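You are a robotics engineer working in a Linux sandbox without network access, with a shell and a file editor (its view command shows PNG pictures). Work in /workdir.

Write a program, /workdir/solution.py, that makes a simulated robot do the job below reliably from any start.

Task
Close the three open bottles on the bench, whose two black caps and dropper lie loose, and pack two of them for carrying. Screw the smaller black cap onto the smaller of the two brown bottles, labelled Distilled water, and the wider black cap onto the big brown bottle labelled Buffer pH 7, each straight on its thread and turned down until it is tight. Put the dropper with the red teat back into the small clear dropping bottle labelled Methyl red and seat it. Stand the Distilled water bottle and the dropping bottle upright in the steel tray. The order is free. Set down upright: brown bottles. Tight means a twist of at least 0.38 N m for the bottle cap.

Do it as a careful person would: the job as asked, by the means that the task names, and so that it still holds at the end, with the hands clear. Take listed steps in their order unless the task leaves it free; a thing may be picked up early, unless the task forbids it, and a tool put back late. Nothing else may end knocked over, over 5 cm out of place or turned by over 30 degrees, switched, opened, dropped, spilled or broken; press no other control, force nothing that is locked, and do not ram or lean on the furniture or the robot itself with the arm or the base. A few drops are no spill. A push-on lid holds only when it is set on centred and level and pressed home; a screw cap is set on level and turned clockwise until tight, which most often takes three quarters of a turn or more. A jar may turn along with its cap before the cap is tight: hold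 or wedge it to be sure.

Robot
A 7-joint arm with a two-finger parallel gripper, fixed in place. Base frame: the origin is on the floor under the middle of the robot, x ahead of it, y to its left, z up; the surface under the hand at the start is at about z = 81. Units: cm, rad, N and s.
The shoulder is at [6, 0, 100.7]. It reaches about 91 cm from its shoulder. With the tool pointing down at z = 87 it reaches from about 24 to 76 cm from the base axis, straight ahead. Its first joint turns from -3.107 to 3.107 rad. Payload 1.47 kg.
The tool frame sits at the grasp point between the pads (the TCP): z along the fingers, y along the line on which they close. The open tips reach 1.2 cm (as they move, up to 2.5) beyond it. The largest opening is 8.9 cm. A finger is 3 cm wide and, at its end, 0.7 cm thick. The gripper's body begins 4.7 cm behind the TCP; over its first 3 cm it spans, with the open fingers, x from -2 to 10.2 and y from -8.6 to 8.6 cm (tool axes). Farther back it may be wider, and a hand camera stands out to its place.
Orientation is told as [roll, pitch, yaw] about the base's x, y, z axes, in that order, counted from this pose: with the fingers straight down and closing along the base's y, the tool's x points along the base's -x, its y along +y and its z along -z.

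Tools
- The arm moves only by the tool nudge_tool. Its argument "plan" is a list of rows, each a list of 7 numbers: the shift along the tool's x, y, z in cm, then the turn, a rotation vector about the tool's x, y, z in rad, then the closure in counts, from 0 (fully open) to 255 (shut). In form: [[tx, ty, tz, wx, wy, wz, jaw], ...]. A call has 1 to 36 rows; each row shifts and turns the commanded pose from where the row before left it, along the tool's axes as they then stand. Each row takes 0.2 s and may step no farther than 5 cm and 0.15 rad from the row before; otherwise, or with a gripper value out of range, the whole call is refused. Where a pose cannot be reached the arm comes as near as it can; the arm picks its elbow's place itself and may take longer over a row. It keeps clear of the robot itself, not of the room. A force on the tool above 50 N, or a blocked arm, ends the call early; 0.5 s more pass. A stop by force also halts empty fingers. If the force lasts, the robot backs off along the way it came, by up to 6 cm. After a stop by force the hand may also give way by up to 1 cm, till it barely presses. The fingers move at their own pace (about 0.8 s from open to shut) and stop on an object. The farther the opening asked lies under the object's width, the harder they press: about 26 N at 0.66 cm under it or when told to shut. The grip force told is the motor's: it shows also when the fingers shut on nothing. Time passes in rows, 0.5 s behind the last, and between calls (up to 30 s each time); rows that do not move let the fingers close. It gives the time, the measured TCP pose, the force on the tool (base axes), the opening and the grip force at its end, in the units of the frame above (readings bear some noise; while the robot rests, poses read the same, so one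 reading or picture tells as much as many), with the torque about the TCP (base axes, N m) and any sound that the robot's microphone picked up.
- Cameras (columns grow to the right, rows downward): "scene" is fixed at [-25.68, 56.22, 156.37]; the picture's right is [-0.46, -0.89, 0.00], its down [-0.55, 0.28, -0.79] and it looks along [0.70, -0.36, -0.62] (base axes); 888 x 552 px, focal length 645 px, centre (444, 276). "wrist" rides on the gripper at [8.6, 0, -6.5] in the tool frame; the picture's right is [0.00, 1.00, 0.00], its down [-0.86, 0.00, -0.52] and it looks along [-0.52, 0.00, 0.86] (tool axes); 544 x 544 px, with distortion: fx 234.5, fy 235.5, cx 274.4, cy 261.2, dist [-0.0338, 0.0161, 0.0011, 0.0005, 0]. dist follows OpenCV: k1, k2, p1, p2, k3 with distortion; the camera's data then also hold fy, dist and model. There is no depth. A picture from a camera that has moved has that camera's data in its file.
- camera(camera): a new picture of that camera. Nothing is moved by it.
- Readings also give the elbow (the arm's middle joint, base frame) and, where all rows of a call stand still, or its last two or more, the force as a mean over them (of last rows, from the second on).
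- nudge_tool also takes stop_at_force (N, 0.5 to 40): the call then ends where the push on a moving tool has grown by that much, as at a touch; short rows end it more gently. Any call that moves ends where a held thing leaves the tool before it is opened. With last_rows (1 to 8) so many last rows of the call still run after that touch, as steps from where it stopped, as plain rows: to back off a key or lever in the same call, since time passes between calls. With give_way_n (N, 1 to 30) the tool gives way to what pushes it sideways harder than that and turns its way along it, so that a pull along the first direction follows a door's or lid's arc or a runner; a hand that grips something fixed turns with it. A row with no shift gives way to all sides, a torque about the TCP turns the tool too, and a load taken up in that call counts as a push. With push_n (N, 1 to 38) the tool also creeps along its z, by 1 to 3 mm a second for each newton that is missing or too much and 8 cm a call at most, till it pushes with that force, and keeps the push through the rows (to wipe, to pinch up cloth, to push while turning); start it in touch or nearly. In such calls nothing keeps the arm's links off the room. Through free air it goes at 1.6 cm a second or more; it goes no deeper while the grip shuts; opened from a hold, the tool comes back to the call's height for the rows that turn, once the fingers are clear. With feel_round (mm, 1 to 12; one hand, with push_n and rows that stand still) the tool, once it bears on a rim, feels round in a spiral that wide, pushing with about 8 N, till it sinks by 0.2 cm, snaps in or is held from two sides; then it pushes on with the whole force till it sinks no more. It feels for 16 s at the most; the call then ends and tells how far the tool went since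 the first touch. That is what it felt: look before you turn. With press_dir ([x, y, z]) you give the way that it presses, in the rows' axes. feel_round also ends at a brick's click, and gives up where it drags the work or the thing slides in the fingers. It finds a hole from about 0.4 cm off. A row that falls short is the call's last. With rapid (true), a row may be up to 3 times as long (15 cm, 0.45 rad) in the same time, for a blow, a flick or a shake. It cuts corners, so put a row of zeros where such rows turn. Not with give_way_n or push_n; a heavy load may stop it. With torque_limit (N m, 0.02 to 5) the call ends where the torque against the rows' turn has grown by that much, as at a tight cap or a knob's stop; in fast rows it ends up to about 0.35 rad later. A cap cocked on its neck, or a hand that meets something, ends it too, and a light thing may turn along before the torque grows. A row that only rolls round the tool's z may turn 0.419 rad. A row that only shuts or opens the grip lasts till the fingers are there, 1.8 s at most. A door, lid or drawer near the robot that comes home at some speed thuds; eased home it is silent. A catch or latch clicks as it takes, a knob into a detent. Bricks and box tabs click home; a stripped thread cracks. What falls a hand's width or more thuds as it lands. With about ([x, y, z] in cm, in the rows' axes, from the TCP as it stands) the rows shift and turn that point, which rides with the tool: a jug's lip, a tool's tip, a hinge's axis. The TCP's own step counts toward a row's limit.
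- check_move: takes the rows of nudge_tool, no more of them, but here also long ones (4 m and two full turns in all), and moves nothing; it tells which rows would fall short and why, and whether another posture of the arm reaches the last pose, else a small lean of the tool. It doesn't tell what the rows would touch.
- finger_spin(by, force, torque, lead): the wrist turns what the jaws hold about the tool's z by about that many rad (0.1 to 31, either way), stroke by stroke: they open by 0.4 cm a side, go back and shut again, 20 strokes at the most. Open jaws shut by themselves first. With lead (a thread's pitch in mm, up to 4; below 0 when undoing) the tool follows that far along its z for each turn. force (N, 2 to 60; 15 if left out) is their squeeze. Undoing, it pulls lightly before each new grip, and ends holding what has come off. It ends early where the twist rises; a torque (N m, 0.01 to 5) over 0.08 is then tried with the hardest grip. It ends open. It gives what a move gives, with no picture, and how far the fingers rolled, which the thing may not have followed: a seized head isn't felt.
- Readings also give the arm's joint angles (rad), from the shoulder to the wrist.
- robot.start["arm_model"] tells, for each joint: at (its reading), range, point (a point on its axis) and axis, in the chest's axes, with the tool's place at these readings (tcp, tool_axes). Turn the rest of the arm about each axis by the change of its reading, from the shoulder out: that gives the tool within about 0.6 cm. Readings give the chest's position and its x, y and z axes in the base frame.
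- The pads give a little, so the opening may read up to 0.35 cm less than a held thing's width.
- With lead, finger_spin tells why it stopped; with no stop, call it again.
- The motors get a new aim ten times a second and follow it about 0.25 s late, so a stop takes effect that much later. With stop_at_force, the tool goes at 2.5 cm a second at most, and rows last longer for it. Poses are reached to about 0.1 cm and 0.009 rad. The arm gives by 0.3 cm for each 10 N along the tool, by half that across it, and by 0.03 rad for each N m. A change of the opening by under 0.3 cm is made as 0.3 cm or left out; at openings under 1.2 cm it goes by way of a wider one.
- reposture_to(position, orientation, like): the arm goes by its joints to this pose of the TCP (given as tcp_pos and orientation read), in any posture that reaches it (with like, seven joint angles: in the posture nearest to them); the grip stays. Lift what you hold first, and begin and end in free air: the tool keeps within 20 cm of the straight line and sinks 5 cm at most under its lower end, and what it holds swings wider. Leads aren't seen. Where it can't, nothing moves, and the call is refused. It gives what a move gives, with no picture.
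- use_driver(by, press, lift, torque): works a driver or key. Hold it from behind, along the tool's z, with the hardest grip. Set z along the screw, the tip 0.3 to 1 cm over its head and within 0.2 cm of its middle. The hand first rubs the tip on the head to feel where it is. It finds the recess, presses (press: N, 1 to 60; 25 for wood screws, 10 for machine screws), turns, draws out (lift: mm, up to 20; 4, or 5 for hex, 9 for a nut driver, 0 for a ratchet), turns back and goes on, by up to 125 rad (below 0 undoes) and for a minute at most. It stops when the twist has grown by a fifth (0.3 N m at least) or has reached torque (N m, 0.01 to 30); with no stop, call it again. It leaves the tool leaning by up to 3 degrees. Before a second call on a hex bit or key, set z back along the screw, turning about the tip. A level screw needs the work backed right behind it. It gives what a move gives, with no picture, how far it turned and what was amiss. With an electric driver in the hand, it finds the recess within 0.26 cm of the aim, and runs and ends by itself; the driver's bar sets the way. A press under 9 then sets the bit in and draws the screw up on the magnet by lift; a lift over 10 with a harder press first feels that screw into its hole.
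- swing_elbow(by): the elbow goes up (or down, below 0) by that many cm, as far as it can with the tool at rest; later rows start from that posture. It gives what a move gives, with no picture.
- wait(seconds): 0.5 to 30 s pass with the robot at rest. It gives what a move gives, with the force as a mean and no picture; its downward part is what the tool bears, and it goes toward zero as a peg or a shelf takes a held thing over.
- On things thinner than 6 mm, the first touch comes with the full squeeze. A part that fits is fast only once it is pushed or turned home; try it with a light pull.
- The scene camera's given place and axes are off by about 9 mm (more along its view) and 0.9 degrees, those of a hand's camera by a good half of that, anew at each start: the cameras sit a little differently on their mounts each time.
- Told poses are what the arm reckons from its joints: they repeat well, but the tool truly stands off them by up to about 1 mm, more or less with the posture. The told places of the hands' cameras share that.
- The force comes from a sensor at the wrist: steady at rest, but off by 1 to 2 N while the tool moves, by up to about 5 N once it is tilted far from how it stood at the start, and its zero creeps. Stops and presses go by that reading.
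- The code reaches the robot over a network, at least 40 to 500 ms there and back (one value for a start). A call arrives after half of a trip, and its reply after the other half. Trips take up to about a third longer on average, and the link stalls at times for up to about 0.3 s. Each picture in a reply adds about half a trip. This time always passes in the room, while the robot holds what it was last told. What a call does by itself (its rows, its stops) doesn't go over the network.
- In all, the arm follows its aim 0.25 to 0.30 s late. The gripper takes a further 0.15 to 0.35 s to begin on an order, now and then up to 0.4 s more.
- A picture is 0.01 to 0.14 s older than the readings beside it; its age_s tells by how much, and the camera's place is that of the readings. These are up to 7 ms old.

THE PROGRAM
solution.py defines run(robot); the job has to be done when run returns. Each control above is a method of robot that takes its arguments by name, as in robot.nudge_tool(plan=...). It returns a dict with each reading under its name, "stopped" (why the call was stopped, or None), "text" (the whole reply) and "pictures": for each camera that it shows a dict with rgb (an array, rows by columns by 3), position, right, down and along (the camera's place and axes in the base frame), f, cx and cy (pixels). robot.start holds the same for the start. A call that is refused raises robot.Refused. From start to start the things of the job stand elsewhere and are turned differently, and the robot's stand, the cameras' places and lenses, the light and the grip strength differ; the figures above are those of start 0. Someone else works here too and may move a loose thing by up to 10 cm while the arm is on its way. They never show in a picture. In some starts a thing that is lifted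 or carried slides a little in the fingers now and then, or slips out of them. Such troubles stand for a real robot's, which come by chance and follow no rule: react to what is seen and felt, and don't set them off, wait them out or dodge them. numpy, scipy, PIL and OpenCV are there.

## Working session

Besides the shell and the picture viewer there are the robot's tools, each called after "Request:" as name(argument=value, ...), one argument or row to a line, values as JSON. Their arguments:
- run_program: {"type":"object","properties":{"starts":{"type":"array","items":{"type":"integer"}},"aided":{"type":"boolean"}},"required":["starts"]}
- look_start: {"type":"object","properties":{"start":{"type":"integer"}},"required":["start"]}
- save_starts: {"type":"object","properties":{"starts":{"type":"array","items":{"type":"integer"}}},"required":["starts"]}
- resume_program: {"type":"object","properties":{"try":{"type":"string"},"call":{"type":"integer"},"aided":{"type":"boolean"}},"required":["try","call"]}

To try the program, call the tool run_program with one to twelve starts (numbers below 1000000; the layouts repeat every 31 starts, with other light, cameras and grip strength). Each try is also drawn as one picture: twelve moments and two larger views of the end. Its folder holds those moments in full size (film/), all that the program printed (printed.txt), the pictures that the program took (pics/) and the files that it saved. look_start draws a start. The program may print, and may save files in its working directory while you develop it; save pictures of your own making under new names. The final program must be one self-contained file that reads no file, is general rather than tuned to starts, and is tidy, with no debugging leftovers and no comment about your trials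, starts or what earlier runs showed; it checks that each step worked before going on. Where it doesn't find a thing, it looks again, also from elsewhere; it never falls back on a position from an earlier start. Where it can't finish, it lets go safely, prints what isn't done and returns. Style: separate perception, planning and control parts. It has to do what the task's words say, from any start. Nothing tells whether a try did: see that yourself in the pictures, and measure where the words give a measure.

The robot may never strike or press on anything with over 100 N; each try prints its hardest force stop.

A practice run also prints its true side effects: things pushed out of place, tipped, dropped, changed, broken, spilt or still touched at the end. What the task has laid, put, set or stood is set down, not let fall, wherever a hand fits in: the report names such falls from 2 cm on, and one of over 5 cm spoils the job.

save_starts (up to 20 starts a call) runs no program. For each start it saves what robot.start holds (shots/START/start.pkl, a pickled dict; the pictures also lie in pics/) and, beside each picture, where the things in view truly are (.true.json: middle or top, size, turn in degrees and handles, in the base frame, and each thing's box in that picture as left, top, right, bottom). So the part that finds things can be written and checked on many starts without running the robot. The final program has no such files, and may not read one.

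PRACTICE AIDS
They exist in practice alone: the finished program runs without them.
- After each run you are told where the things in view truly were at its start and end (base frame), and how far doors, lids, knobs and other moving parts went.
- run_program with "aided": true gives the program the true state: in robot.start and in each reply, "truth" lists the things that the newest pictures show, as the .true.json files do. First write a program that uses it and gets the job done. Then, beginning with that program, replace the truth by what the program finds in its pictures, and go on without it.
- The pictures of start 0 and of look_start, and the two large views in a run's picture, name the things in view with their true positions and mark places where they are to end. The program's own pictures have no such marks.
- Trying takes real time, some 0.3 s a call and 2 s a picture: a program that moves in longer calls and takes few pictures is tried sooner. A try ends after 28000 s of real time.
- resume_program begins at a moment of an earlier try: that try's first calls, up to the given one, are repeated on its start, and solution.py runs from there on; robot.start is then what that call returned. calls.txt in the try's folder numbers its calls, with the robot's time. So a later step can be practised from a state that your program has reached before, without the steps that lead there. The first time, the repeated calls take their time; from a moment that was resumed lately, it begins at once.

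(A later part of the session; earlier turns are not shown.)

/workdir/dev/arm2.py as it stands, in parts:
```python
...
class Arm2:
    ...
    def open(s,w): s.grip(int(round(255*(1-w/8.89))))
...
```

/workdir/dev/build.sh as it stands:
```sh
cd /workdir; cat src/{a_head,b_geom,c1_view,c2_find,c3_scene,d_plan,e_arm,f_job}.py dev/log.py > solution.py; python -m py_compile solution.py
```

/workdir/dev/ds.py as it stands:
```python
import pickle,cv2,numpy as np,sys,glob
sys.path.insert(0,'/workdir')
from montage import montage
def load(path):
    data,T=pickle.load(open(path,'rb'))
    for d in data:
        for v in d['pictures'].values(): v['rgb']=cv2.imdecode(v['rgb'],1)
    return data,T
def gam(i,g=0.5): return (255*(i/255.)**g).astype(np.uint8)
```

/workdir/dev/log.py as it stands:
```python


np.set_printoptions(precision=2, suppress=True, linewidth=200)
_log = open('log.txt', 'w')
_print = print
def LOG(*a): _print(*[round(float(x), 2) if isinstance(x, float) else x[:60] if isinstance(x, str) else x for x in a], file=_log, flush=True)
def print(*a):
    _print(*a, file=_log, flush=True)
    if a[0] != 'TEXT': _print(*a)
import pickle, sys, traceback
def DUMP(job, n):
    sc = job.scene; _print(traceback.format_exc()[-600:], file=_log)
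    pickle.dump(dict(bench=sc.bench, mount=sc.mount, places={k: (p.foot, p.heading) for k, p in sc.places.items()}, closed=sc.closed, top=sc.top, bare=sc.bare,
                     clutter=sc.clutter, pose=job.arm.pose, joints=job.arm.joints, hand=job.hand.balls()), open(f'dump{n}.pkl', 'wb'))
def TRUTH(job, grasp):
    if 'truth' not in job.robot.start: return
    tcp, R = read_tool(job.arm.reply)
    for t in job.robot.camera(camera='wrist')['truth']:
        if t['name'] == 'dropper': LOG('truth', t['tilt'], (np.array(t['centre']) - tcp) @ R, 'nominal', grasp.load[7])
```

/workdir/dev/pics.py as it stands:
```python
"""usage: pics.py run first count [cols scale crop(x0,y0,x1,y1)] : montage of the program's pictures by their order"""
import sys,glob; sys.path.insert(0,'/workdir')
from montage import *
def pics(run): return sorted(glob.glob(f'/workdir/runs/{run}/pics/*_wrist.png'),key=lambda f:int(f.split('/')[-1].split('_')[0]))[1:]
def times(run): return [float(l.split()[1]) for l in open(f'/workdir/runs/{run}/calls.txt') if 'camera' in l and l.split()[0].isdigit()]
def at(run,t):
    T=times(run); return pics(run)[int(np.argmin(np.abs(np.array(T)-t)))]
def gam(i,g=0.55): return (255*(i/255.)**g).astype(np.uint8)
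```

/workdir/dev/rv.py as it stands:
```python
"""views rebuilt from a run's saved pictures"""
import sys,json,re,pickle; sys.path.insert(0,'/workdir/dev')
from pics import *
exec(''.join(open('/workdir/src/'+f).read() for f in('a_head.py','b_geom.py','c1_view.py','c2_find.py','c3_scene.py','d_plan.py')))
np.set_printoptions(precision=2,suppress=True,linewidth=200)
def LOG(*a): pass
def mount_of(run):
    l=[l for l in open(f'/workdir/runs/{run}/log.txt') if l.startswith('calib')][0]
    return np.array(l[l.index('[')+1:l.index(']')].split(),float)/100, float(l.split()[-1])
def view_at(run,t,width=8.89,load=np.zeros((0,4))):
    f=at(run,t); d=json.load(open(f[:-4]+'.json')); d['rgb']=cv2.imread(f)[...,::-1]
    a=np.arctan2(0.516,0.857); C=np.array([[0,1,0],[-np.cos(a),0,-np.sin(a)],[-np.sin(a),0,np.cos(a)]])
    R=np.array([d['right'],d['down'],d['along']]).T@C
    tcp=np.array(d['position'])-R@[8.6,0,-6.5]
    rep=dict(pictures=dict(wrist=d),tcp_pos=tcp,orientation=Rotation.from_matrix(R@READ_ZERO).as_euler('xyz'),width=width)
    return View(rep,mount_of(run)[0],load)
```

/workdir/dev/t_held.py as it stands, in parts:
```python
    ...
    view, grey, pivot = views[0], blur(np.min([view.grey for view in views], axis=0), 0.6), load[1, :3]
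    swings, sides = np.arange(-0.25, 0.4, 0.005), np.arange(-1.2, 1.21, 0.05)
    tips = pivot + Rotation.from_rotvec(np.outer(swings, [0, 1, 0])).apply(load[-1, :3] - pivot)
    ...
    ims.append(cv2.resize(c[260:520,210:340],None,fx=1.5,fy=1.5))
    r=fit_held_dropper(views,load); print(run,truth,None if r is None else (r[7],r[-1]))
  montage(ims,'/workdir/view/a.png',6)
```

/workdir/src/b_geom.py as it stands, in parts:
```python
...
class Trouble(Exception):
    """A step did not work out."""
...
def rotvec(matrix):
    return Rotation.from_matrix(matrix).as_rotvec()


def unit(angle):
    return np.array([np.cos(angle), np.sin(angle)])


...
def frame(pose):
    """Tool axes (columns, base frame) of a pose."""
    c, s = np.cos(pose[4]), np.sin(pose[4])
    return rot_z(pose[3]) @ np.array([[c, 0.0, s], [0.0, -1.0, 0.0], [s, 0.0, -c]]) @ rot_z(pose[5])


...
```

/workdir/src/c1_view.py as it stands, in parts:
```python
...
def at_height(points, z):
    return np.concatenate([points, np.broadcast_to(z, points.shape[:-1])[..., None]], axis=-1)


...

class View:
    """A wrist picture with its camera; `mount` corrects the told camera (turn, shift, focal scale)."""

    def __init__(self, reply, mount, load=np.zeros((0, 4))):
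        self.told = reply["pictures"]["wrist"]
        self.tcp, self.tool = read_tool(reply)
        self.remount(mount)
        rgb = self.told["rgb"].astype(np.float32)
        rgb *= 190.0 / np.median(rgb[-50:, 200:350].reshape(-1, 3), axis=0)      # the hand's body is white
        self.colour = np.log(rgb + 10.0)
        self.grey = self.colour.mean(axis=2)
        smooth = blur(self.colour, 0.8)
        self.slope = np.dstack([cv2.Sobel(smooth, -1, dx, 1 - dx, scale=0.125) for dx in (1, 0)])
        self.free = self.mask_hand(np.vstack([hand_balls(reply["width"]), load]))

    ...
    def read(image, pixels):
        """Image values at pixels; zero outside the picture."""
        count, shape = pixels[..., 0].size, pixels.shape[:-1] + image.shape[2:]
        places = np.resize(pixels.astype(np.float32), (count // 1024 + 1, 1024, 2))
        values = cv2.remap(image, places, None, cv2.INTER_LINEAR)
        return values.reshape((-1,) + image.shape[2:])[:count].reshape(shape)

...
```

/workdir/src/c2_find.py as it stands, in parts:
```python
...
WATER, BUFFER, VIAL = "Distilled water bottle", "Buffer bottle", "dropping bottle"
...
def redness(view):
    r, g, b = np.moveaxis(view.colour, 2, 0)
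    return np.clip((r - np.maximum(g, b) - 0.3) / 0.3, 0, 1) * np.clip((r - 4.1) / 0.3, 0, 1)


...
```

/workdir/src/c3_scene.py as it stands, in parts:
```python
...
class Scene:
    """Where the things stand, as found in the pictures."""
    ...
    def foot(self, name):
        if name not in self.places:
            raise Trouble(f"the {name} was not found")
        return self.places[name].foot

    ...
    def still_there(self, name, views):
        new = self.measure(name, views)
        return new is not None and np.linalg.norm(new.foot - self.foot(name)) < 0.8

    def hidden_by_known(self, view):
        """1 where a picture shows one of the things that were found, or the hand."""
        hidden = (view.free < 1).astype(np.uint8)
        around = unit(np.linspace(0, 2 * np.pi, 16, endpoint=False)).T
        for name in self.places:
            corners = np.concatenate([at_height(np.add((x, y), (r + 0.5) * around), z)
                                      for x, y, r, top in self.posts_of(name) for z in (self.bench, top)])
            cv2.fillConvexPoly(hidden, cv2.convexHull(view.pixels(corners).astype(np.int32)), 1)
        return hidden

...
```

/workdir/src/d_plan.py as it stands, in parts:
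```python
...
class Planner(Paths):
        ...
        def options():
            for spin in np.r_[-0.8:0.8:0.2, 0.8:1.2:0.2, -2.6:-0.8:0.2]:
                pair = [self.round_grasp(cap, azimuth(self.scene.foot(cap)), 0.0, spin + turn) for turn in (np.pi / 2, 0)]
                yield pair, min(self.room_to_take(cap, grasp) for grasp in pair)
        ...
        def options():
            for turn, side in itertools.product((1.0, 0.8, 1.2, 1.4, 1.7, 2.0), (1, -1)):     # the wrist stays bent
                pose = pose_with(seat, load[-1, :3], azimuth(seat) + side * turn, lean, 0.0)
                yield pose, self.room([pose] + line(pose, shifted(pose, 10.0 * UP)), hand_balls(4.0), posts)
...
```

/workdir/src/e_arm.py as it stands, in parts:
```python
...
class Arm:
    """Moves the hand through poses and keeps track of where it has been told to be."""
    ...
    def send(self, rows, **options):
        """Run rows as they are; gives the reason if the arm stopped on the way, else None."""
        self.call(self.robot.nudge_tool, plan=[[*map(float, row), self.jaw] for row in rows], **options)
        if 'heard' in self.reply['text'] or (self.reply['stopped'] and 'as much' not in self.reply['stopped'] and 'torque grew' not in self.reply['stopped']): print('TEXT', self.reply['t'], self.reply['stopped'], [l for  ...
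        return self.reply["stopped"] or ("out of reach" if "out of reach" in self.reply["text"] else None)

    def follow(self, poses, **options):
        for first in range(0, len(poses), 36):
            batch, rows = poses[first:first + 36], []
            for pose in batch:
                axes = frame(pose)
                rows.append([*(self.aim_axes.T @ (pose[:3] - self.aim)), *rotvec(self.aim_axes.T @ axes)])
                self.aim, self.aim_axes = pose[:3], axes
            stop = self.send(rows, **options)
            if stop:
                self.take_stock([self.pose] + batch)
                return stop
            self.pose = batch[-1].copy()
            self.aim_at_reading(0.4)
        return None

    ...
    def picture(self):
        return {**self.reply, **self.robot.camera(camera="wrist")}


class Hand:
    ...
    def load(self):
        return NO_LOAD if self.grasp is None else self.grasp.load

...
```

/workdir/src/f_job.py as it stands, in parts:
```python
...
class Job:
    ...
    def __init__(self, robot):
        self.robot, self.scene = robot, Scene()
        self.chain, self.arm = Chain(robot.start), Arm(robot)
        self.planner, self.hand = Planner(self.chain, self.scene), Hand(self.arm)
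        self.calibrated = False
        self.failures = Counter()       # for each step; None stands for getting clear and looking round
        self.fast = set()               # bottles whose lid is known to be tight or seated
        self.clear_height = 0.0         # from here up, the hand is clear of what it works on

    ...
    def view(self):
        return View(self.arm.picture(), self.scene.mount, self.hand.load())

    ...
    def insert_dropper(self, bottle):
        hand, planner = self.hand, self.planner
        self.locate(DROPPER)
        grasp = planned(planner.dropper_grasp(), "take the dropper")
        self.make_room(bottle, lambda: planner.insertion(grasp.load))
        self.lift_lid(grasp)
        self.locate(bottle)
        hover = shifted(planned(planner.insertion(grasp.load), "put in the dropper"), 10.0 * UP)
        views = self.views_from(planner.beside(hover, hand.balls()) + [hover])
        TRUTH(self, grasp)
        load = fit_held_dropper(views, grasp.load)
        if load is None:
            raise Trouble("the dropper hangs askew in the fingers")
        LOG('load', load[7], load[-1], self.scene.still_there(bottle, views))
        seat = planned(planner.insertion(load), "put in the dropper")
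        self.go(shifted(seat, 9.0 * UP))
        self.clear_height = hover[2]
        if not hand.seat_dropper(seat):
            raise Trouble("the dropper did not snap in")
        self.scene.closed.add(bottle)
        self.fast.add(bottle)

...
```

```bash
cd /workdir && cat > dev/t_gain.py <<'E'
from rv import *
import glob
def white(rgb,lo,hi):
    p=rgb.reshape(-1,3)[::7].astype(float); o=np.argsort(p.sum(1)); return np.median(p[o[int(lo*len(o)):int(hi*len(o))]],axis=0)
for run in ['025_start101','025_start103','025_start104','025_start106','030_start102','030_start105','030_start65','030_start69','022_start44','022_start45','022_start46','023_start9']:
    P=pics(run)[:7]; I=np.array([cv2.imread(f)[...,::-1] for f in P]); 
    body=np.median(I[:,-50:,200:350].reshape(-1,3),axis=0); S=cv2.imread(f'/workdir/runs/{run}/pics/000_wrist.png')[...,::-1]
    print(run,body,'start',white(S,.8,.97)/body,white(S,.6,.9)/body,'survey',white(I,.8,.97)/body, white(I,.3,.6),[int(white(i,.8,.97).mean()) for i in I])
E
python dev/t_gain.py
```

```text
025_start101 [196. 197. 197.] start [0.98 0.98 0.98] [0.76 0.75 0.75] survey [0.96 0.96 0.96] [42. 41. 41.] [185, 189, 176, 177, 215, 234, 196]
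025_start103 [186. 191. 195.] start [0.95 0.95 0.94] [0.77 0.76 0.75] survey [0.96 0.96 0.95] [46. 48. 50.] [164, 168, 170, 179, 204, 227, 175]
025_start104 [181. 177. 174.] start [0.99 0.99 0.98] [0.75 0.76 0.75] survey [0.98 0.98 0.98] [36. 35. 34.] [146, 170, 174, 189, 199, 205, 167]
025_start106 [180. 169. 161.] start [0.93 0.93 0.94] [0.81 0.8  0.8 ] survey [0.96 0.96 0.97] [37. 33. 31.] [138, 160, 157, 165, 180, 198, 163]
030_start102 [198. 193. 188.] start [0.93 0.93 0.93] [0.69 0.68 0.66] survey [0.96 0.95 0.95] [47. 44. 42.] [161, 168, 170, 162, 210, 236, 176]
030_start105 [180. 176. 170.] start [0.99 0.99 1.  ] [0.75 0.73 0.72] survey [1.02 1.01 1.01] [51. 48. 47.] [147, 172, 163, 181, 198, 218, 184]
030_start65 [197. 196. 201.] start [0.81 0.82 0.81] [0.62 0.61 0.61] survey [0.9  0.89 0.89] [47. 46. 49.] [154, 161, 175, 159, 196, 204, 182]
030_start69 [187. 186. 182.] start [0.91 0.91 0.91] [0.67 0.66 0.65] survey [0.94 0.94 0.94] [40. 39. 38.] [162, 179, 166, 193, 186, 200, 175]
022_start44 [203. 198. 192.] start [0.98 0.98 0.98] [0.73 0.73 0.72] survey [0.96 0.96 0.96] [41. 39. 37.] [178, 188, 183, 192, 218, 214, 181]
022_start45 [172. 174. 175.] start [0.94 0.94 0.94] [0.83 0.83 0.82] survey [0.98 0.98 0.98] [33. 32. 32.] [153, 169, 155, 172, 183, 198, 174]
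022_start46 [162. 158. 154.] start [1. 1. 1.] [0.72 0.73 0.72] survey [1.02 1.02 1.01] [47. 45. 44.] [125, 150, 153, 157, 214, 204, 166]Traceback (most recent call last):
  File "/workdir/dev/t_gain.py", line 7, in <module>
    body=np.median(I[:,-50:,200:350].reshape(-1,3),axis=0); S=cv2.imread(f'/workdir/runs/{run}/pics/000_wrist.png')[...,::-1]
                   ~^^^^^^^^^^^^^^^^
IndexError: too many indices for array: array is 1-dimensional, but 3 were indexed
```

```bash
cd /workdir && cat dev/t_scene.py dev/mk_scenes.py | cut -c1-220; ls dev runs/0{19,2[0-2]}*/*.pkl 2>/dev/null | head -60
```

```text
exec(open('dev/ds.py').read())
exec(''.join(open('src/'+f).read() for f in('a_head.py','b_geom.py','c1_view.py','c2_find.py','c3_scene.py')))
import time
LOG=lambda *a:None
np.set_printoptions(precision=2,suppress=True,linewidth=170)
cal=pickle.load(open('dev/cal.pkl','rb')); K={'buffer':BUFFER,'water':WATER,'vial':VIAL,'cap_s':SMALL_CAP,'cap_b':WIDE_CAP,'tray':TRAY,'dropper':DROPPER}; out=[]
for f,(m,b) in cal.items():
    data,T=load(f); sv=[View(d,m) for d in data if d['tag']=='survey']
    for n in (7,4):
        sc=Scene(); sc.bench=b; t=time.time(); sc.survey(sv[:n],{SMALL_CAP,WIDE_CAP,DROPPER})
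        print(f[9:16],n,' '.join('%s %s'%(k,'%.2f'%np.linalg.norm(sc.foot(v)[:2]-T[k]['c'][:2]) if v in sc.places else 'MISSING') for k,v in K.items()),len(sc.clutter),sc.shows_teat(sv[:n]),'%.1fs'%(time.time()-t))
        im=np.zeros(sc.bare.shape+(3,),np.uint8); im[sc.bare]=70
        for x,y,r,top in sc.posts(): cv2.circle(im,(int(round(x+20)),int(round(y+30))),int(r),(255-int((top-81)*11),min(255,int((top-81)*18)),0 if r==.8 else 255),-1)
        if len(out)<12: out.append(im[::-1].copy())
montage(out,'view/a.png',4,3.0)
exec(open('dev/ds.py').read())
exec(''.join(open('src/'+f).read() for f in('a_head.py','b_geom.py','c1_view.py','c2_find.py','c3_scene.py')))
import time
LOG=lambda *a:None
cal=pickle.load(open('dev/cal.pkl','rb')); out=[]; S={}
for f,(m,b) in cal.items():
    data,T=load(f); sv=[View(d,m) for d in data if d['tag']=='survey']
    sc=Scene(); sc.bench=b; sc.survey(sv,{SMALL_CAP,WIDE_CAP,DROPPER})
    S[int(f.split('start')[1].split('/')[0])%31]=dict(bench=sc.bench,places={k:(p.foot,p.heading) for k,p in sc.places.items()},top=sc.top,bare=sc.bare,clutter=sc.clutter)
    im=np.zeros(sc.bare.shape+(3,),np.uint8); im[sc.bare]=70
    for x,y,r,top in sc.posts(): cv2.circle(im,(int(round(x+20)),int(round(y+30))),int(r),(255-int((top-81)*11),min(255,int((top-81)*18)),0 if r==.8 else 255),-1)
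    if len(out)<12: out.append(im[::-1].copy())
    print(f,len(sc.places))
pickle.dump(S,open('dev/scenes.pkl','wb'))
montage(out,'view/a.png',4,3.0)
runs/020_start3/data.pkl
runs/020_start9/data.pkl
runs/021_start10/data.pkl
runs/022_start31/data.pkl
runs/022_start32/data.pkl
runs/022_start33/data.pkl
runs/022_start35/data.pkl
runs/022_start36/data.pkl
runs/022_start37/data.pkl
runs/022_start38/data.pkl
runs/022_start39/data.pkl
runs/022_start42/data.pkl
runs/022_start44/data.pkl
runs/022_start45/data.pkl
runs/022_start46/data.pkl

dev:
arm2.py
base.py
build.sh
cal.pkl
camlib.py
collect.py
ds.py
kin.py
log.py
mk_scenes.py
pics.py
rv.py
scenes.pkl
side.py
t1.py
t_blob.py
t_cal.py
t_det.py
t_fit.py
t_fit2.py
t_gain.py
t_held.py
t_ins.py
t_ov.py
t_plan.py
t_r.py
t_scene.py
t_seq.py
t_side.py
t_side2.py
t_tray.py
x1.py
x2.py
```

```bash
cd /workdir && python - <<'E'
p='src/c1_view.py'; s=open(p).read()
s=s.replace('''class View:
    """A wrist picture with its camera; `mount` corrects the told camera (turn, shift, focal scale)."""

    def __init__(self, reply, mount, load=np.zeros((0, 4))):''','''def white_level(rgb):
    """The colour of the bright parts of the room, which are white or grey."""
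    pixels = rgb.reshape(-1, 3).astype(np.float32)
    low, high = np.percentile(pixels.sum(axis=1), [80, 97])
    return np.median(pixels[(low <= pixels.sum(axis=1)) & (pixels.sum(axis=1) <= high)], axis=0)


class View:
    """A wrist picture with its camera; `mount` corrects the told camera (turn, shift, focal scale)."""

    def __init__(self, reply, mount, white, load):''')
s=s.replace('''        rgb = self.told["rgb"].astype(np.float32)
        rgb *= 190.0 / np.median(rgb[-50:, 200:350].reshape(-1, 3), axis=0)      # the hand's body is white
        self.colour = np.log(rgb + 10.0)
''','''        self.colour = np.log(self.told["rgb"].astype(np.float32) * (180.0 / white) + 10.0)
''')
open(p,'w').write(s)

p='src/c2_find.py'; s=open(p).read()
s=s.replace("np.arange(-0.25, 0.4, 0.005), np.arange(-1.2, 1.21, 0.05)","np.arange(-0.25, 0.32, 0.005), np.arange(-0.85, 0.86, 0.05)")
open(p,'w').write(s)

p='src/c3_scene.py'; s=open(p).read()
s=s.replace('''    def hidden_by_known''','''    def vial_below(self, view):
        """Whether the dropping bottle's red liquid shows between the fingers, where it should."""
        ring = self.foot(VIAL) + at_height(1.5 * unit(np.linspace(0, 2 * np.pi, 24)).T, 2.5)
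        LOG('vial below', view.read(redness(view), view.pixels(ring)).mean())
        return view.read(redness(view), view.pixels(ring)).mean() > 0.4

    def hidden_by_known''')
open(p,'w').write(s)

p='src/e_arm.py'; s=open(p).read()
s=s.replace('''    def follow(self, poses, **options):
''','''    def straighten(self):
        """Take out a tilt that the hand has picked up in giving way."""
        tilt = rotvec(self.aim_axes.T @ frame(self.pose))
        count = int(np.linalg.norm(tilt) / 0.025)
        if count:
            self.send([[0, 0, 0, *tilt / min(count, 36)]] * min(count, 36))
            self.aim_axes = frame(self.pose)

    def follow(self, poses, **options):
        """Go through the poses; gives the reason if the arm stopped on the way, else None."""
        self.straighten()
''')
open(p,'w').write(s)

p='src/f_job.py'; s=open(p).read()
s=s.replace("View(self.arm.picture(), self.scene.mount, self.hand.load())","View(self.arm.picture(), self.scene.mount, self.white, self.hand.load())")
s=s.replace('''        self.calibrated = False
''','''        self.white, self.calibrated = white_level(robot.start["pictures"]["wrist"]["rgb"]), False
''')
s=s.replace('''        LOG('load', load[7], load[-1], self.scene.still_there(bottle, views))
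''','''        if not self.scene.vial_below(views[-1]):
            raise Trouble(f"the {bottle} is no longer where it was")
        LOG('load', load[7], load[-1])
''')
open(p,'w').write(s)
p='dev/rv.py'; s=open(p).read()
s=s.replace("mount_of(run)[0],load)","mount_of(run)[0],white_level(cv2.imread(f'/workdir/runs/{run}/pics/000_wrist.png')[...,::-1]),load)")
open(p,'w').write(s)
p='dev/t_held.py'; s=open(p).read()
s=s.replace("    r=fit_held","    sc=Scene(); o=[]\n    for dd in ((0,0),(1,0),(0,1),(-1,0),(0,-1),(2,0),(0,2),(-2,0),(0,-2)):\n        ring = np.r_[np.add(vial,dd),81] + at_height(1.5 * unit(np.linspace(0, 2 * np.pi, 24)).T, 2.5); o.append(v.read(redness(v), v.pixels(ring)).mean())\n    print(np.array(o))\n    r=fit_held")
open(p,'w').write(s)
p='dev/t_scene.py'; s=open(p).read()
s=s.replace("View(d,m)","View(d,m,W,np.zeros((0,4)))").replace("data,T=load(f);","data,T=load(f); W=white_level(cv2.imread(f[:-8]+'pics/000_wrist.png')[...,::-1]);").replace(",sc.shows_teat(sv[:n])","").replace("for n in (7,4)","for n in (7,)")
open(p,'w').write(s)
E
python dev/t_held.py; python dev/t_scene.py
```

```text
[0.74 0.5  0.35 0.37 0.52 0.32 0.32 0.18 0.16]
030_start105 [-3.97, -0.02, 2.61] (array([-4.11,  0.  ,  2.62,  0.65]), array([-9.55,  0.  ,  3.73,  0.2 ]))
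[0.78 0.48 0.39 0.48 0.57 0.28 0.32 0.23 0.2 ]
030_start102 [-4.04, -0.09, 2.42] (array([-4.14,  0.  ,  2.44,  0.65]), array([-9.62,  0.  ,  3.32,  0.2 ]))
[0.88 0.67 0.36 0.43 0.54 0.28 0.32 0.21 0.19]
030_start69 [-4.13, -0.06, 2.41] (array([-4.15,  0.03,  2.37,  0.65]), array([-9.65,  0.05,  3.17,  0.2 ]))
[0.87 0.53 0.37 0.46 0.56 0.29 0.32 0.25 0.19]
030_start69 [-3.83, -0.08, 3.2] (array([-3.92,  0.03,  3.31,  0.65]), array([-9.13,  0.05,  5.21,  0.2 ]))
[0.86 0.61 0.39 0.53 0.49 0.3  0.26 0.23 0.23]
030_start65 [-4.48, -0.08, 2.51] (array([-4.15, -0.02,  2.37,  0.65]), array([-9.65, -0.05,  3.17,  0.2 ]))
[0.84 0.56 0.39 0.53 0.51 0.28 0.27 0.21 0.22]
030_start65 [-4.35, 0.04, 2.95] (array([-3.95, -0.02,  3.2 ,  0.65]), array([-9.21, -0.05,  4.97,  0.2 ]))
start3/ 7 buffer 0.14 water 0.10 vial 0.11 cap_s 0.02 cap_b 0.10 tray 0.08 dropper 0.07 633 6.5s
start9/ 7 buffer 0.11 water 0.21 vial 0.22 cap_s 0.08 cap_b 0.02 tray 0.18 dropper 0.07 623 5.9s
start10 7 buffer 0.16 water 0.11 vial 0.06 cap_s 0.04 cap_b 0.08 tray 0.16 dropper 0.05 586 5.4s
start31 7 buffer 0.21 water 0.11 vial 0.09 cap_s 0.07 cap_b 0.17 tray 0.04 dropper 0.05 534 5.6s
start32 7 buffer 0.22 water 0.05 vial 0.05 cap_s 0.07 cap_b 0.04 tray 0.08 dropper 0.10 323 5.0s
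start33 7 buffer 0.22 water 0.29 vial 0.13 cap_s 0.23 cap_b 0.26 tray 0.24 dropper 0.16 418 5.5s
start35 7 buffer 0.36 water 0.10 vial 0.25 cap_s 0.14 cap_b 0.19 tray 0.27 dropper 0.07 373 5.4s
start36 7 buffer 0.11 water 0.04 vial 0.07 cap_s 0.08 cap_b 0.12 tray 0.13 dropper 0.00 540 4.9s
start37 7 buffer 0.07 water 0.00 vial 0.11 cap_s 0.16 cap_b 0.18 tray 0.13 dropper 0.07 617 5.1s
start38 7 buffer 0.05 water 0.10 vial 0.02 cap_s 0.03 cap_b 0.07 tray 0.06 dropper 0.10 578 4.7s
start39 7 buffer 0.05 water 0.05 vial 0.14 cap_s 0.15 cap_b 0.12 tray 0.06 dropper 0.14 328 4.5s
start42 7 buffer 0.19 water 0.15 vial 0.10 cap_s 0.11 cap_b 0.17 tray 0.15 dropper 0.05 509 5.1s
start44 7 buffer 0.21 water 0.14 vial 0.09 cap_s 0.18 cap_b 0.25 tray 0.17 dropper 0.16 380 4.5s
start45 7 buffer 0.51 water 0.11 vial 0.24 cap_s 0.18 cap_b 0.12 tray 0.27 dropper 0.11 383 4.0s
start46 7 buffer 0.05 water 0.05 vial 0.11 cap_s 0.04 cap_b 0.08 tray 0.06 dropper 0.11 343 6.0s
```

```bash
cd /workdir && sed -i 's/view.pixels(ring)).mean() > 0.4/view.pixels(ring)).mean() > 0.5/' src/c3_scene.py && cat >> dev/log.py <<'E'
_follow = Arm.follow
def _traced(self, poses, **options):
    if 'truth' not in self.robot.start or options.get('stop_at_force') != 4.0 or len(poses) < 25 or self.jaw < 250: return _follow(self, poses, **options)
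    for k in range(0, len(poses), 6):
        stop = _follow(self, poses[k:k + 6], **options)
        tcp = self.tcp; out = []
        for t in self.robot.camera(camera='scene')['truth']:
            c = np.array(t.get('centre', t.get('top')))
            if 'bottle' in t['name'] and 'cap' not in t['name'] and np.linalg.norm(c[:2] - tcp[:2]) < 7: out += [(c - tcp), t['tilt']]
            if t['name'] == 'steel tray' and 'centre' not in t: out += ['tray', c]
        LOG('trace', self.reply['t'], tcp, self.opening, self.force, self.moment, *out)
        if stop: return stop
Arm.follow = _traced
E
bash dev/build.sh
```

```text
(no output)
```

Request:
run_program(
  starts=[69,102],
  aided=true,
)

```text
start 69: the program ran to its end; ended at 2127 s after 1064 calls; force stops 0; side effects: none; picture: runs/035_start69/film.png
truly, at the start (base frame, cm): reagent bottle middle [52.5, 9.8, 90.6], turned 148.0 degrees; reagent bottle middle [18.6, 51.2, 92.3], turned 144.0 degrees; dropping bottle middle [30.8, 19.9, 85.2], turned -156.0 degrees; steel tray top [46.6, 48.1, 81.3], turned -45.0 degrees; dropper middle [27.3, 34.4, 82.1], turned -45.0 degrees; bottle cap middle [43.1, 51.6, 82.7], turned -45.0 degrees; bottle cap middle [49.5, 45.3, 82.7], turned -45.0 degrees; steel tray middle [46.6, 48.1, 83.1], turned -45.0 degrees
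truly, at the end (base frame, cm): reagent bottle middle [43.6, 51.2, 91.0], turned -179.0 degrees; reagent bottle middle [18.6, 51.4, 92.3], turned 143.0 degrees; dropping bottle middle [49.6, 43.6, 85.6], turned 128.0 degrees; bottle cap middle [18.6, 51.4, 102.7], turned 67.0 degrees; bottle cap middle [43.6, 51.2, 99.5], turned 119.0 degrees; dropper middle [49.6, 43.6, 88.2], turned 105.0 degrees; steel tray middle [46.7, 48.1, 83.1], turned -45.0 degrees
truly, parts that move: end socket cover turns from 0 (shut) to 140 (open) degrees: -0 at the start, -0 to -0 on the way, -0 at the end; stirrer plate stir dial turns from 0 (shut) to 180 (open) degrees: 0 at the start, 0 to 0 on the way, 0 at the end; stirrer plate heat dial turns from 270 (shut) to 0 (open) degrees: 270 at the start, 270 to 270 on the way, 270 at the end; end cupboard right drawer slides from 0 (shut) to 360 (open) mm: 0 at the start, 0 to 0 on the way, 0 at the end
Looking again: the cap did not go over the neck. 430.6
Looking again: the cap did not go over the neck. 1077.4
Looking again: the cap did not go over the neck. 1534.5
All done. 2126.3

start 102: the program ran to its end; ended at 1232 s after 578 calls; force stops 0; side effects: none; picture: runs/035_start102/film.png
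truly, at the start (base frame, cm): reagent bottle middle [63.2, 10.6, 90.6], turned 149.0 degrees; reagent bottle middle [14.8, 42.4, 92.3], turned 129.0 degrees; dropping bottle middle [37.5, 27.9, 85.2], turned 101.0 degrees; steel tray top [46.7, 41.0, 81.3], turned -45.0 degrees; dropper middle [27.3, 27.3, 82.1], turned -45.0 degrees; bottle cap middle [43.1, 44.5, 82.7], turned -45.0 degrees; steel tray middle [46.7, 41.0, 83.1], turned -45.0 degrees; bottle cap middle [49.5, 38.2, 82.7], turned -45.0 degrees
truly, at the end (base frame, cm): reagent bottle middle [43.6, 43.9, 91.0], turned 176.0 degrees; reagent bottle middle [14.9, 42.4, 92.3], turned 131.0 degrees; dropping bottle middle [49.1, 36.0, 85.6], turned 31.0 degrees; steel tray top [46.7, 41.0, 81.3], turned -45.0 degrees; bottle cap middle [14.9, 42.4, 102.7], turned 83.0 degrees; bottle cap middle [43.6, 43.9, 99.5], turned 135.0 degrees; dropper middle [49.1, 36.0, 88.2], turned 113.0 degrees; steel tray middle [46.7, 41.0, 83.1], turned -45.0 degrees; bath beaker middle [36.1, 67.2, 87.3], turned -75.0 degrees; porcelain pestle middle [47.4, 57.3, 82.3], turned -45.0 degrees
truly, parts that move: stirrer plate stir dial turns from 0 (shut) to 180 (open) degrees: 0 at the start, 0 to 0 on the way, 0 at the end; end cupboard right drawer slides from 0 (shut) to 360 (open) mm: 0 at the start, 0 to 0 on the way, 0 at the end; end socket cover turns from 0 (shut) to 140 (open) degrees: -0 at the start, -0 to -0 on the way, -0 at the end; stirrer plate heat dial turns from 270 (shut) to 0 (open) degrees: 270 at the start, 270 to 270 on the way, 270 at the end
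Looking again: the cap did not go over the neck. 644.5
All done. 1231.7
```

```bash
cd /workdir && for s in 69 102; do echo "--- $s"; grep -v "^go\|^found\|File\|~~\|^    \|^$\|Trace" runs/035_start$s/log.txt | awk '/^peck/{n++; if(n%12!=1) next} !/^peck/{n=0} {print}' | cut -c1-170; done
```

```text
--- 69
calib [  0.06  -0.46  -0.85  -9.73  16.25 -16.55   0.05] 81.02
== screw_cap Distilled water bottle 36.7
measure small cap 3 [49.58 45.26] [ 0.   -0.05] 0.18
measure small cap 1 [49.48 45.19] [-0.1  -0.07] 0.24
took 3.43 28.1
measure small cap 1 [49.58 45.11] [ 0.   -0.15] 0.25
took 3.43 28.0
measure Distilled water bottle 3 [52.55  9.8 ] [-0.05 -0.15] 0.29
measure Distilled water bottle 1 [52.5   9.95] [-0.05  0.15] 0.26
peck 0 [ 0.05 -0.02 -0.04]
peck 12 [ 0.11 -0.08 -0.03]
peck 24 [ 0.22  0.13 -0.03]
peck 36 [ 0.36  0.04 -0.03]
peck 48 [ 0.15 -0.34 -0.03]
peck 60 [ 0.48  0.05 -0.05]
Looking again: the cap did not go over the neck. 430.6
<run_path>.Trouble: the cap did not go over the neck
set down stopped in row 28: the force on the tool changed by as much  [-0.01 -0.02  0.01] [-0.7 -0.3  0.2]
== screw_cap Distilled water bottle 483.8
measure small cap 3 [49.6 45.2] [ 0.  -0.1] 0.17
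measure small cap 1 [49.48 45.13] [-0.12 -0.07] 0.24
took 3.35 27.9
measure small cap 1 [49.65 45.05] [ 0.05 -0.15] 0.24
took 3.39 27.8
measure Distilled water bottle 3 [52.55  9.8 ] [ 0.   -0.15] 0.29
measure Distilled water bottle 1 [52.53  9.94] [-0.02  0.14] 0.26
peck 0 [ 0.02  0.04 -0.98]
thread [-0.02  0.02 -2.19] stopped in row 14: the force on the tool changed by as much 
stroke 4.52 stopped in row 34: the torque grew by the amount asked; the  [ 52.68   9.77 100.58] 3.39
flats [3.39 3.43 3.43 3.39 3.39 3.39] 3.39
tighten 25.48 0.0 [0.   0.23 0.27 0.28 0.29 0.29 0.3  0.36 0.34 0.35 0.44 0.43 0.45] 0.28 3.31
== screw_cap Buffer bottle 675.0
measure wide cap 3 [43.18 51.62] [-0.05 -0.05] 0.22
measure wide cap 1 [43.25 51.55] [ 0.07 -0.07] 0.28
took 4.29 27.8
measure wide cap 1 [43.36 51.65] [0.18 0.03] 0.25
took 4.29 27.6
measure Buffer bottle 3 [18.75 51.2 ] [0.  0.1] 0.36
measure Buffer bottle 1 [18.7 51.2] [-0.05  0.  ] 0.3
peck 0 [-0.03  0.05 -0.08]
peck 12 [ 0.15 -0.1  -0.14]
peck 24 [ 0.19  0.18 -0.12]
peck 36 [ 0.32  0.06 -0.13]
peck 48 [ 0.15 -0.39 -0.14]
peck 60 [ 0.48  0.05 -0.12]
Looking again: the cap did not go over the neck. 1077.4
<run_path>.Trouble: the cap did not go over the neck
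set down stopped in row 28: the force on the tool changed by as much  [ 0.01 -0.05 -0.01] [-1.3 -0.5  0.7]
== screw_cap Buffer bottle 1130.6
measure wide cap 3 [43.23 51.53] [-0.07 -0.07] 0.22
measure wide cap 1 [43.28 51.48] [ 0.05 -0.05] 0.28
took 4.29 28.0
measure wide cap 1 [43.28 51.63] [0.05 0.1 ] 0.25
took 4.25 27.9
measure Buffer bottle 3 [18.75 51.2 ] [0.   0.05] 0.35
measure Buffer bottle 1 [18.7 51.2] [-0.05  0.  ] 0.31
peck 0 [ 0.05  0.03 -0.11]
peck 12 [ 0.19 -0.13 -0.18]
peck 24 [ 0.21  0.21 -0.19]
peck 36 [ 0.37 -0.01 -0.2 ]
peck 48 [ 0.13 -0.39 -0.19]
peck 60 [ 0.48 -0.02 -0.18]
Looking again: the cap did not go over the neck. 1534.5
<run_path>.Trouble: the cap did not go over the neck
set down stopped in row 29: the force on the tool changed by as much  [-0.02 -0.03 -0.23] [-1.6 -0.9  0.6]
== screw_cap Buffer bottle 1589.5
measure wide cap 3 [43.29 51.42] [-0.05 -0.1 ] 0.22
measure wide cap 1 [43.36 51.4 ] [ 0.07 -0.02] 0.29
took 4.25 27.5
measure wide cap 1 [43.47 51.5 ] [0.18 0.08] 0.24
took 4.25 28.3
measure Buffer bottle 3 [18.7 51.2] [-0.1  0.1] 0.35
measure Buffer bottle 1 [18.7 51.2] [0. 0.] 0.3
peck 0 [-0.06 -0.02 -0.93]
thread [-0.03 -0.02 -2.24] stopped in row 13: the force on the tool changed by as much 
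stroke 4.39 stopped in row 34: the torque grew by the amount asked; the  [ 18.73  51.39 104.07] 4.25
flats [4.29 4.25 4.25 4.25 4.21 4.17] 4.21
tighten 25.94 0.0 [0.   0.26 0.38 0.45 0.49 0.55 0.61 0.68] 0.14 4.13
== pack Distilled water bottle 1775.0
measure Distilled water bottle 3 [52.75  9.8 ] [ 0.05 -0.25] 0.28
measure Distilled water bottle 1 [52.9  9.8] [0.15 0.  ] 0.27
took 3.35 27.9
weight 7.7
trace 1817.8 [ 52.22  14.24 104.56] 3.35 [-1.5 -0.5 -7.8] [ 0.1  -0.21  0.  ] [-0.12 -0.04 -9.76] 0 tray [46.7 48.1 81.3]
trace 1820.9 [ 51.59  18.65 104.68] 3.35 [-1.5 -0.4 -7.5] [ 0.08 -0.21  0.  ] [-0.09 -0.05 -9.88] 0 tray [46.7 48.1 81.3]
trace 1824.0 [ 51.06  23.01 104.68] 3.35 [-1.4 -0.5 -7.8] [ 0.09 -0.21  0.  ] [-0.16 -0.11 -9.88] 0 tray [46.7 48.1 81.3]
trace 1827.4 [ 50.63  26.89 104.84] 3.35 [-1.4 -0.4 -7.7] [ 0.1 -0.2  0. ] [-0.13 -0.09 -9.84] 0 tray [46.7 48.1 81.3]
trace 1830.7 [ 50.12  31.07 105.88] 3.35 [-1.6 -0.4 -7.5] [ 0.08 -0.24 -0.01] [-0.12 -0.07 -9.88] 0 tray [46.7 48.1 81.3]
trace 1833.8 [ 49.62  35.46 105.86] 3.35 [-1.5 -0.5 -7.6] [ 0.1  -0.22 -0.01] [-0.12 -0.06 -9.86] 0 tray [46.7 48.1 81.3]
trace 1837.0 [ 49.05  39.88 105.82] 3.35 [-1.7 -0.3 -7.7] [ 0.11 -0.23  0.  ] [-0.05 -0.08 -9.82] 0 tray [46.7 48.1 81.3]
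trace 1840.2 [ 48.48  44.35 105.66] 3.35 [-1.7 -0.7 -7.7] [ 0.12 -0.25  0.  ] [-0.08 -0.05 -9.86] 0 tray [46.7 48.1 81.3]
trace 1843.6 [ 47.29  47.41 102.63] 3.35 [-1.3 -0.2 -7.6] [ 0.07 -0.18  0.  ] [ 0.01 -0.11 -9.93] 0
trace 1846.6 [ 44.6   50.29 102.05] 3.35 [-1.4 -0.6 -7.7] [ 0.14 -0.22  0.  ] [-0.1  -0.09 -9.85] 0
trace 1848.6 [ 43.65  51.23 102.03] 3.35 [-1.5 -0.4 -7.7] [ 0.09 -0.21  0.  ] [-0.05 -0.13 -9.83] 0
set down stopped in row 13: the force on the tool changed by as much  [0.03 0.02 0.05] [-1.8 -0.4 -3.8]
== insert_dropper dropping bottle 1892.0
measure dropper 3 [27.3  34.35] [-0.1  -0.05] 0.9
measure dropper 1 [27.55 34.65] [0.25 0.3 ] 0.89
took 1.44 27.9
measure dropping bottle 3 [30.82 19.93] [-0.05  0.  ] 0.3
truth 3 [-4.17 -0.07  2.52] nominal [-4.15  0.    2.39  0.65]
held dropper 0.01 0.05 0.26
vial below 0.84106654
load [-4.14  0.03  2.44  0.65] [-9.62  0.05  3.32  0.2 ]
into mouth None [-0.04 -0.02  2.19]
TEXT 1982.0 stopped in row 27: the force on the tool changed by as much as was asked; the commanded pose now lies on the row's line, as far along as the tool got ['heard:
seated stopped in row 27: the force on the tool changed by as much  [ 0.05 -0.    0.06] True
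== pack dropping bottle 2021.8
measure dropping bottle 3 [30.85 19.93] [ 0.05 -0.05] 0.26
measure dropping bottle 1 [30.75 19.83] [-0.1 -0.1] 0.22
took 2.57 28.0
weight 0.9
trace 2058.8 [33.11 23.13 92.09] 2.57 [-1.1 -0.8 -1.3] [ 0.14 -0.16  0.  ] [-0.11 -0.03 -5.29] 0
trace 2061.7 [35.33 26.47 92.11] 2.57 [-1.1 -0.9 -1.5] [ 0.15 -0.15  0.  ] [-0.13 -0.07 -5.31] 1
trace 2064.8 [37.97 29.67 92.16] 2.5 [-1.3 -0.6 -1.6] [ 0.1  -0.17  0.  ] [-0.17 -0.07 -5.26] 0
trace 2067.9 [40.43 32.62 93.53] 2.5 [-1.4 -0.5 -1.4] [ 0.09 -0.2  -0.01] [-0.13 -0.02 -5.33] 0
trace 2071.0 [42.68 35.19 95.91] 2.5 [-1.  -0.8 -1.5] [ 0.13 -0.14  0.  ] [-0.18  0.01 -5.21] 0
trace 2074.1 [45.54 38.47 96.  ] 2.46 [-1.2 -0.7 -1.3] [ 0.12 -0.16  0.01] [-0.04  0.43 -5.4 ] 6
trace 2077.2 [48.38 41.83 95.59] 2.46 [-1.  -0.4 -1.2] [ 0.08 -0.14  0.  ] [ 0.02  0.47 -5.49] 6
trace 2079.4 [49.32 42.9  93.99] 2.46 [-0.8 -0.7 -1.3] [ 0.13 -0.11  0.  ] [ 0.18  0.5  -5.59] 8
set down stopped in row 21: the force on the tool changed by as much  [0.01 0.03 0.52] [-1.1 -0.8  0.1]
All done. 2126.3
--- 102
calib [ 1.    0.9  -0.1  -3.63 -2.74 31.4   0.22] 80.92
== screw_cap Distilled water bottle 37.3
measure small cap 3 [49.58 38.14] [-0.05  0.  ] 0.19
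measure small cap 1 [49.5  38.06] [-0.08 -0.08] 0.27
took 3.44 28.0
measure small cap 1 [49.63 38.04] [ 0.05 -0.1 ] 0.24
took 3.44 27.9
measure Distilled water bottle 3 [63.3 10.5] [ 0.05 -0.1 ] 0.31
measure Distilled water bottle 1 [63.25 10.6 ] [-0.05  0.1 ] 0.31
peck 0 [ 0.04 -0.04 -0.07]
thread [-0.04  0.11 -2.17] stopped in row 14: the force on the tool changed by as much 
stroke 4.5 stopped in row 34: the torque grew by the amount asked; the  [ 63.28  10.56 100.52] 3.4
flats [3.4  3.35 3.28 3.35 3.4  3.44] 3.28
tighten 25.58 0.0 [0.   0.17 0.25 0.27 0.3  0.29 0.29 0.37 0.47 0.49 0.48] 0.04 3.32
== screw_cap Buffer bottle 242.0
measure wide cap 3 [43.21 44.52] [-0.05  0.05] 0.23
measure wide cap 1 [43.16 44.52] [-0.05  0.  ] 0.27
took 4.28 28.0
measure wide cap 1 [43.11 44.42] [-0.1 -0.1] 0.27
took 4.28 27.5
measure Buffer bottle 3 [14.95 42.45] [-0.05  0.05] 0.36
measure Buffer bottle 1 [14.85 42.45] [-0.1  0. ] 0.33
peck 0 [-0.01  0.02 -0.06]
peck 12 [ 0.17 -0.06 -0.04]
peck 24 [ 0.23  0.27 -0.07]
peck 36 [ 0.34  0.05 -0.08]
peck 48 [ 0.13 -0.4  -0.13]
peck 60 [ 0.44  0.02 -0.35]
Looking again: the cap did not go over the neck. 644.5
<run_path>.Trouble: the cap did not go over the neck
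set down stopped in row 30: the force on the tool changed by as much  [-0.06  0.06 -0.23] [0.4 0.2 0.7]
== screw_cap Buffer bottle 705.5
measure wide cap 3 [43.05 44.55] [-0.1  0. ] 0.23
measure wide cap 1 [43.1  44.55] [0.05 0.  ] 0.3
took 4.28 27.7
measure wide cap 1 [43.1 44.7] [0.05 0.15] 0.27
took 4.28 27.3
measure Buffer bottle 3 [14.95 42.45] [-0.05  0.05] 0.36
measure Buffer bottle 1 [14.8  42.45] [-0.15  0.  ] 0.33
peck 0 [-0.05  0.02 -0.89]
thread [ 0.02 -0.02 -2.22] stopped in row 14: the force on the tool changed by as much 
stroke 4.35 stopped in row 33: the torque grew by the amount asked; the  [ 14.88  42.48 103.97] 4.28
flats [4.24 4.24 4.2  4.16 4.24 4.28] 4.16
tighten 25.48 -0.01 [0.   0.38 0.45 0.53 0.56 0.55] 0.04 4.16
== pack Distilled water bottle 888.1
measure Distilled water bottle 3 [63.45 10.65] [ 0.05 -0.2 ] 0.27
measure Distilled water bottle 1 [63.55 10.65] [0.1 0. ] 0.28
took 3.4 27.6
weight 7.3
trace 930.1 [ 60.13  13.53 101.86] 3.4 [ 0.3 -0.1 -7.1] [ 0.04  0.08 -0.01] [-0.03  0.07 -9.76] 0 tray [46.7 41.  81.3]
trace 933.3 [ 56.91  16.47 101.9 ] 3.4 [ 0.3  0.  -7.3] [ 0.01  0.06 -0.01] [-0.11  0.03 -9.8 ] 0 tray [46.7 41.  81.3]
trace 936.5 [ 53.59  19.29 102.3 ] 3.4 [ 0.1 -0.2 -7.3] [ 0.03  0.04 -0.02] [-0.09  0.01 -9.8 ] 0 tray [46.7 41.  81.3]
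trace 939.6 [ 52.44  22.06 105.31] 3.4 [ 0.3 -0.1 -7.3] [ 0.03  0.06 -0.02] [-0.04 -0.06 -9.81] 0 tray [46.7 41.  81.3]
trace 942.9 [ 50.86  26.22 105.72] 3.4 [ 0.2 -0.4 -7.4] [ 0.07  0.04 -0.01] [-0.06 -0.02 -9.72] 0 tray [46.7 41.  81.3]
trace 946.1 [ 49.14  30.28 105.84] 3.4 [ 0.2  0.  -7.2] [ 0.01  0.05 -0.02] [-0.04  0.02 -9.84] 0 tray [46.7 41.  81.3]
trace 949.4 [ 47.57  34.42 105.73] 3.4 [ 0.4 -0.3 -7. ] [ 0.07  0.08 -0.02] [-0.17 -0.02 -9.73] 0 tray [46.7 41.  81.3]
trace 952.6 [ 45.88  38.53 105.76] 3.4 [ 0.5 -0.1 -7.3] [ 0.03  0.08 -0.02] [-0.08 -0.03 -9.76] 0 tray [46.7 41.  81.3]
trace 955.9 [ 44.42  42.21 104.32] 3.4 [ 0.3 -0.1 -7. ] [ 0.03  0.06 -0.02] [-0.12 -0.01 -9.82] 0 tray [46.7 41.  81.3]
trace 958.5 [ 43.72  44.   102.35] 3.4 [ 0.4  0.1 -7.2] [ 0.    0.08 -0.02] [-0.02 -0.1  -9.75] 0 tray [46.7 41.  81.3]
set down stopped in row 16: the force on the tool changed by as much  [0.01 0.   0.05] [ 0.6 -0.2 -4. ]
== insert_dropper dropping bottle 1001.9
measure dropper 3 [27.35 27.25] [-0.    0.05] 0.89
measure dropper 1 [27.5 27.6] [0.15 0.35] 0.88
took 1.4 27.8
measure dropping bottle 3 [37.65 27.9 ] [-0.05  0.  ] 0.36
truth 1 [-4.03 -0.07  2.49] nominal [-4.15  0.    2.39  0.65]
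held dropper -0.02 0.0 0.32
vial below 0.7766679
load [-4.16  0.    2.27  0.65] [-9.67  0.    2.97  0.2 ]
into mouth None [ 0.03 -0.2   2.22]
TEXT 1097.1 stopped in row 29: the force on the tool changed by as much as was asked; the commanded pose now lies on the row's line, as far along as the tool got ['heard:
seated stopped in row 29: the force on the tool changed by as much  [ 0.01 -0.05 -0.04] True
== pack dropping bottle 1137.7
measure dropping bottle 3 [37.7  27.95] [-0.05  0.  ] 0.32
measure dropping bottle 1 [37.7 27.8] [ 0.   -0.15] 0.29
took 2.6 28.0
weight 1.2
set down stopped in row 32: the force on the tool changed by as much  [-0.07  0.05  0.04] [0.5 0.1 0. ]
All done. 1231.7
```

```bash
cd /workdir && grep camera runs/035_start69/calls.txt | awk '($2>70 && $2<130) || ($2>720&&$2<770) || ($2>1170&&$2<1230)' | tr '\n' ';'; echo; grep camera runs/035_start102/calls.txt | awk '($2>280 && $2<340)' | tr '\n' ';'
cat > solution.py <<'E'
import numpy as np
from scipy.spatial.transform import Rotation
def run(robot):
    s=robot.start; R=Rotation.from_euler('xyz',s['orientation']).as_matrix()@np.diag([-1,1,-1.]); tcp=np.array(s['tcp_pos'])
    r=robot.camera(camera='wrist')
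    for t in r['truth']:
        c=np.array(t.get('centre',t.get('top')))
        if t['name'] in ('reagent bottle','bottle cap') and np.linalg.norm((c-tcp)[:2])<3: print(s['t'],t['name'],((c-tcp)@R).round(2),{k:v for k,v in t.items() if k not in('name','box')})
E
```

```text
26 73.3 s camera;34 87.2 s camera;40 102.5 s camera;42 106.7 s camera;45 112.5 s camera;48 116.6 s camera;370 737.9 s camera;373 743.3 s camera;375 747.7 s camera;377 750.7 s camera;598 1172.3 s camera;605 1191.1 s camera;607 1195.2 s camera;609 1199.7 s camera;611 1202.7 s camera;
130 288.7 s camera;136 301.8 s camera;138 305.9 s camera;140 310.4 s camera;143 314.7 s camera;
```

Request:
resume_program(
  try="035_start69",
  call=48,
  aided=true,
)

```text
start 69: the program ran to its end; ended at 117 s after 1 calls; force stops 0; side effects: distilled water/cap is still touched; picture: runs/036_start69/film.png
truly, at the start (base frame, cm): reagent bottle middle [52.5, 9.8, 90.6], turned 148.0 degrees; reagent bottle middle [18.6, 51.2, 92.3], turned 144.0 degrees; dropping bottle middle [30.8, 19.9, 85.2], turned -156.0 degrees; steel tray top [46.6, 48.1, 81.3], turned -45.0 degrees; dropper middle [27.3, 34.4, 82.1], turned -45.0 degrees; bottle cap middle [43.1, 51.6, 82.7], turned -45.0 degrees; bottle cap middle [49.5, 45.3, 82.7], turned -45.0 degrees; steel tray middle [46.6, 48.1, 83.1], turned -45.0 degrees
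truly, at the end (base frame, cm): reagent bottle middle [52.5, 9.8, 90.6], turned 148.0 degrees; reagent bottle middle [18.6, 51.2, 92.3], turned 144.0 degrees; dropping bottle middle [30.8, 19.9, 85.2], turned -156.0 degrees; steel tray top [46.6, 48.1, 81.3], turned -45.0 degrees; bottle cap middle [52.6, 9.7, 103.5], turned 4.0 degrees; weighing beaker middle [70.7, 4.3, 84.0], turned -75.0 degrees; comparison tube middle [66.5, 25.8, 82.1], turned -135.0 degrees; dropper middle [27.3, 34.4, 82.1], turned -45.0 degrees
truly, parts that move: end socket cover turns from 0 (shut) to 140 (open) degrees: -0 at the start, -0 to -0 on the way, -0 at the end
116.6 reagent bottle [ 0.1   0.09 14.43] {'centre': [52.5, 9.8, 90.6], 'size': [8.0, 8.0, 19.2], 'yaw': 148.0, 'tilt': 0, 'foot_top_z': [81.0, 100.2]}
116.6 bottle cap [-0.04  0.01  1.53] {'centre': [52.6, 9.7, 103.5], 'size': [3.4, 3.4, 2.7], 'yaw': 4.0, 'tilt': 0, 'foot_top_z': [102.2, 104.9]}
```

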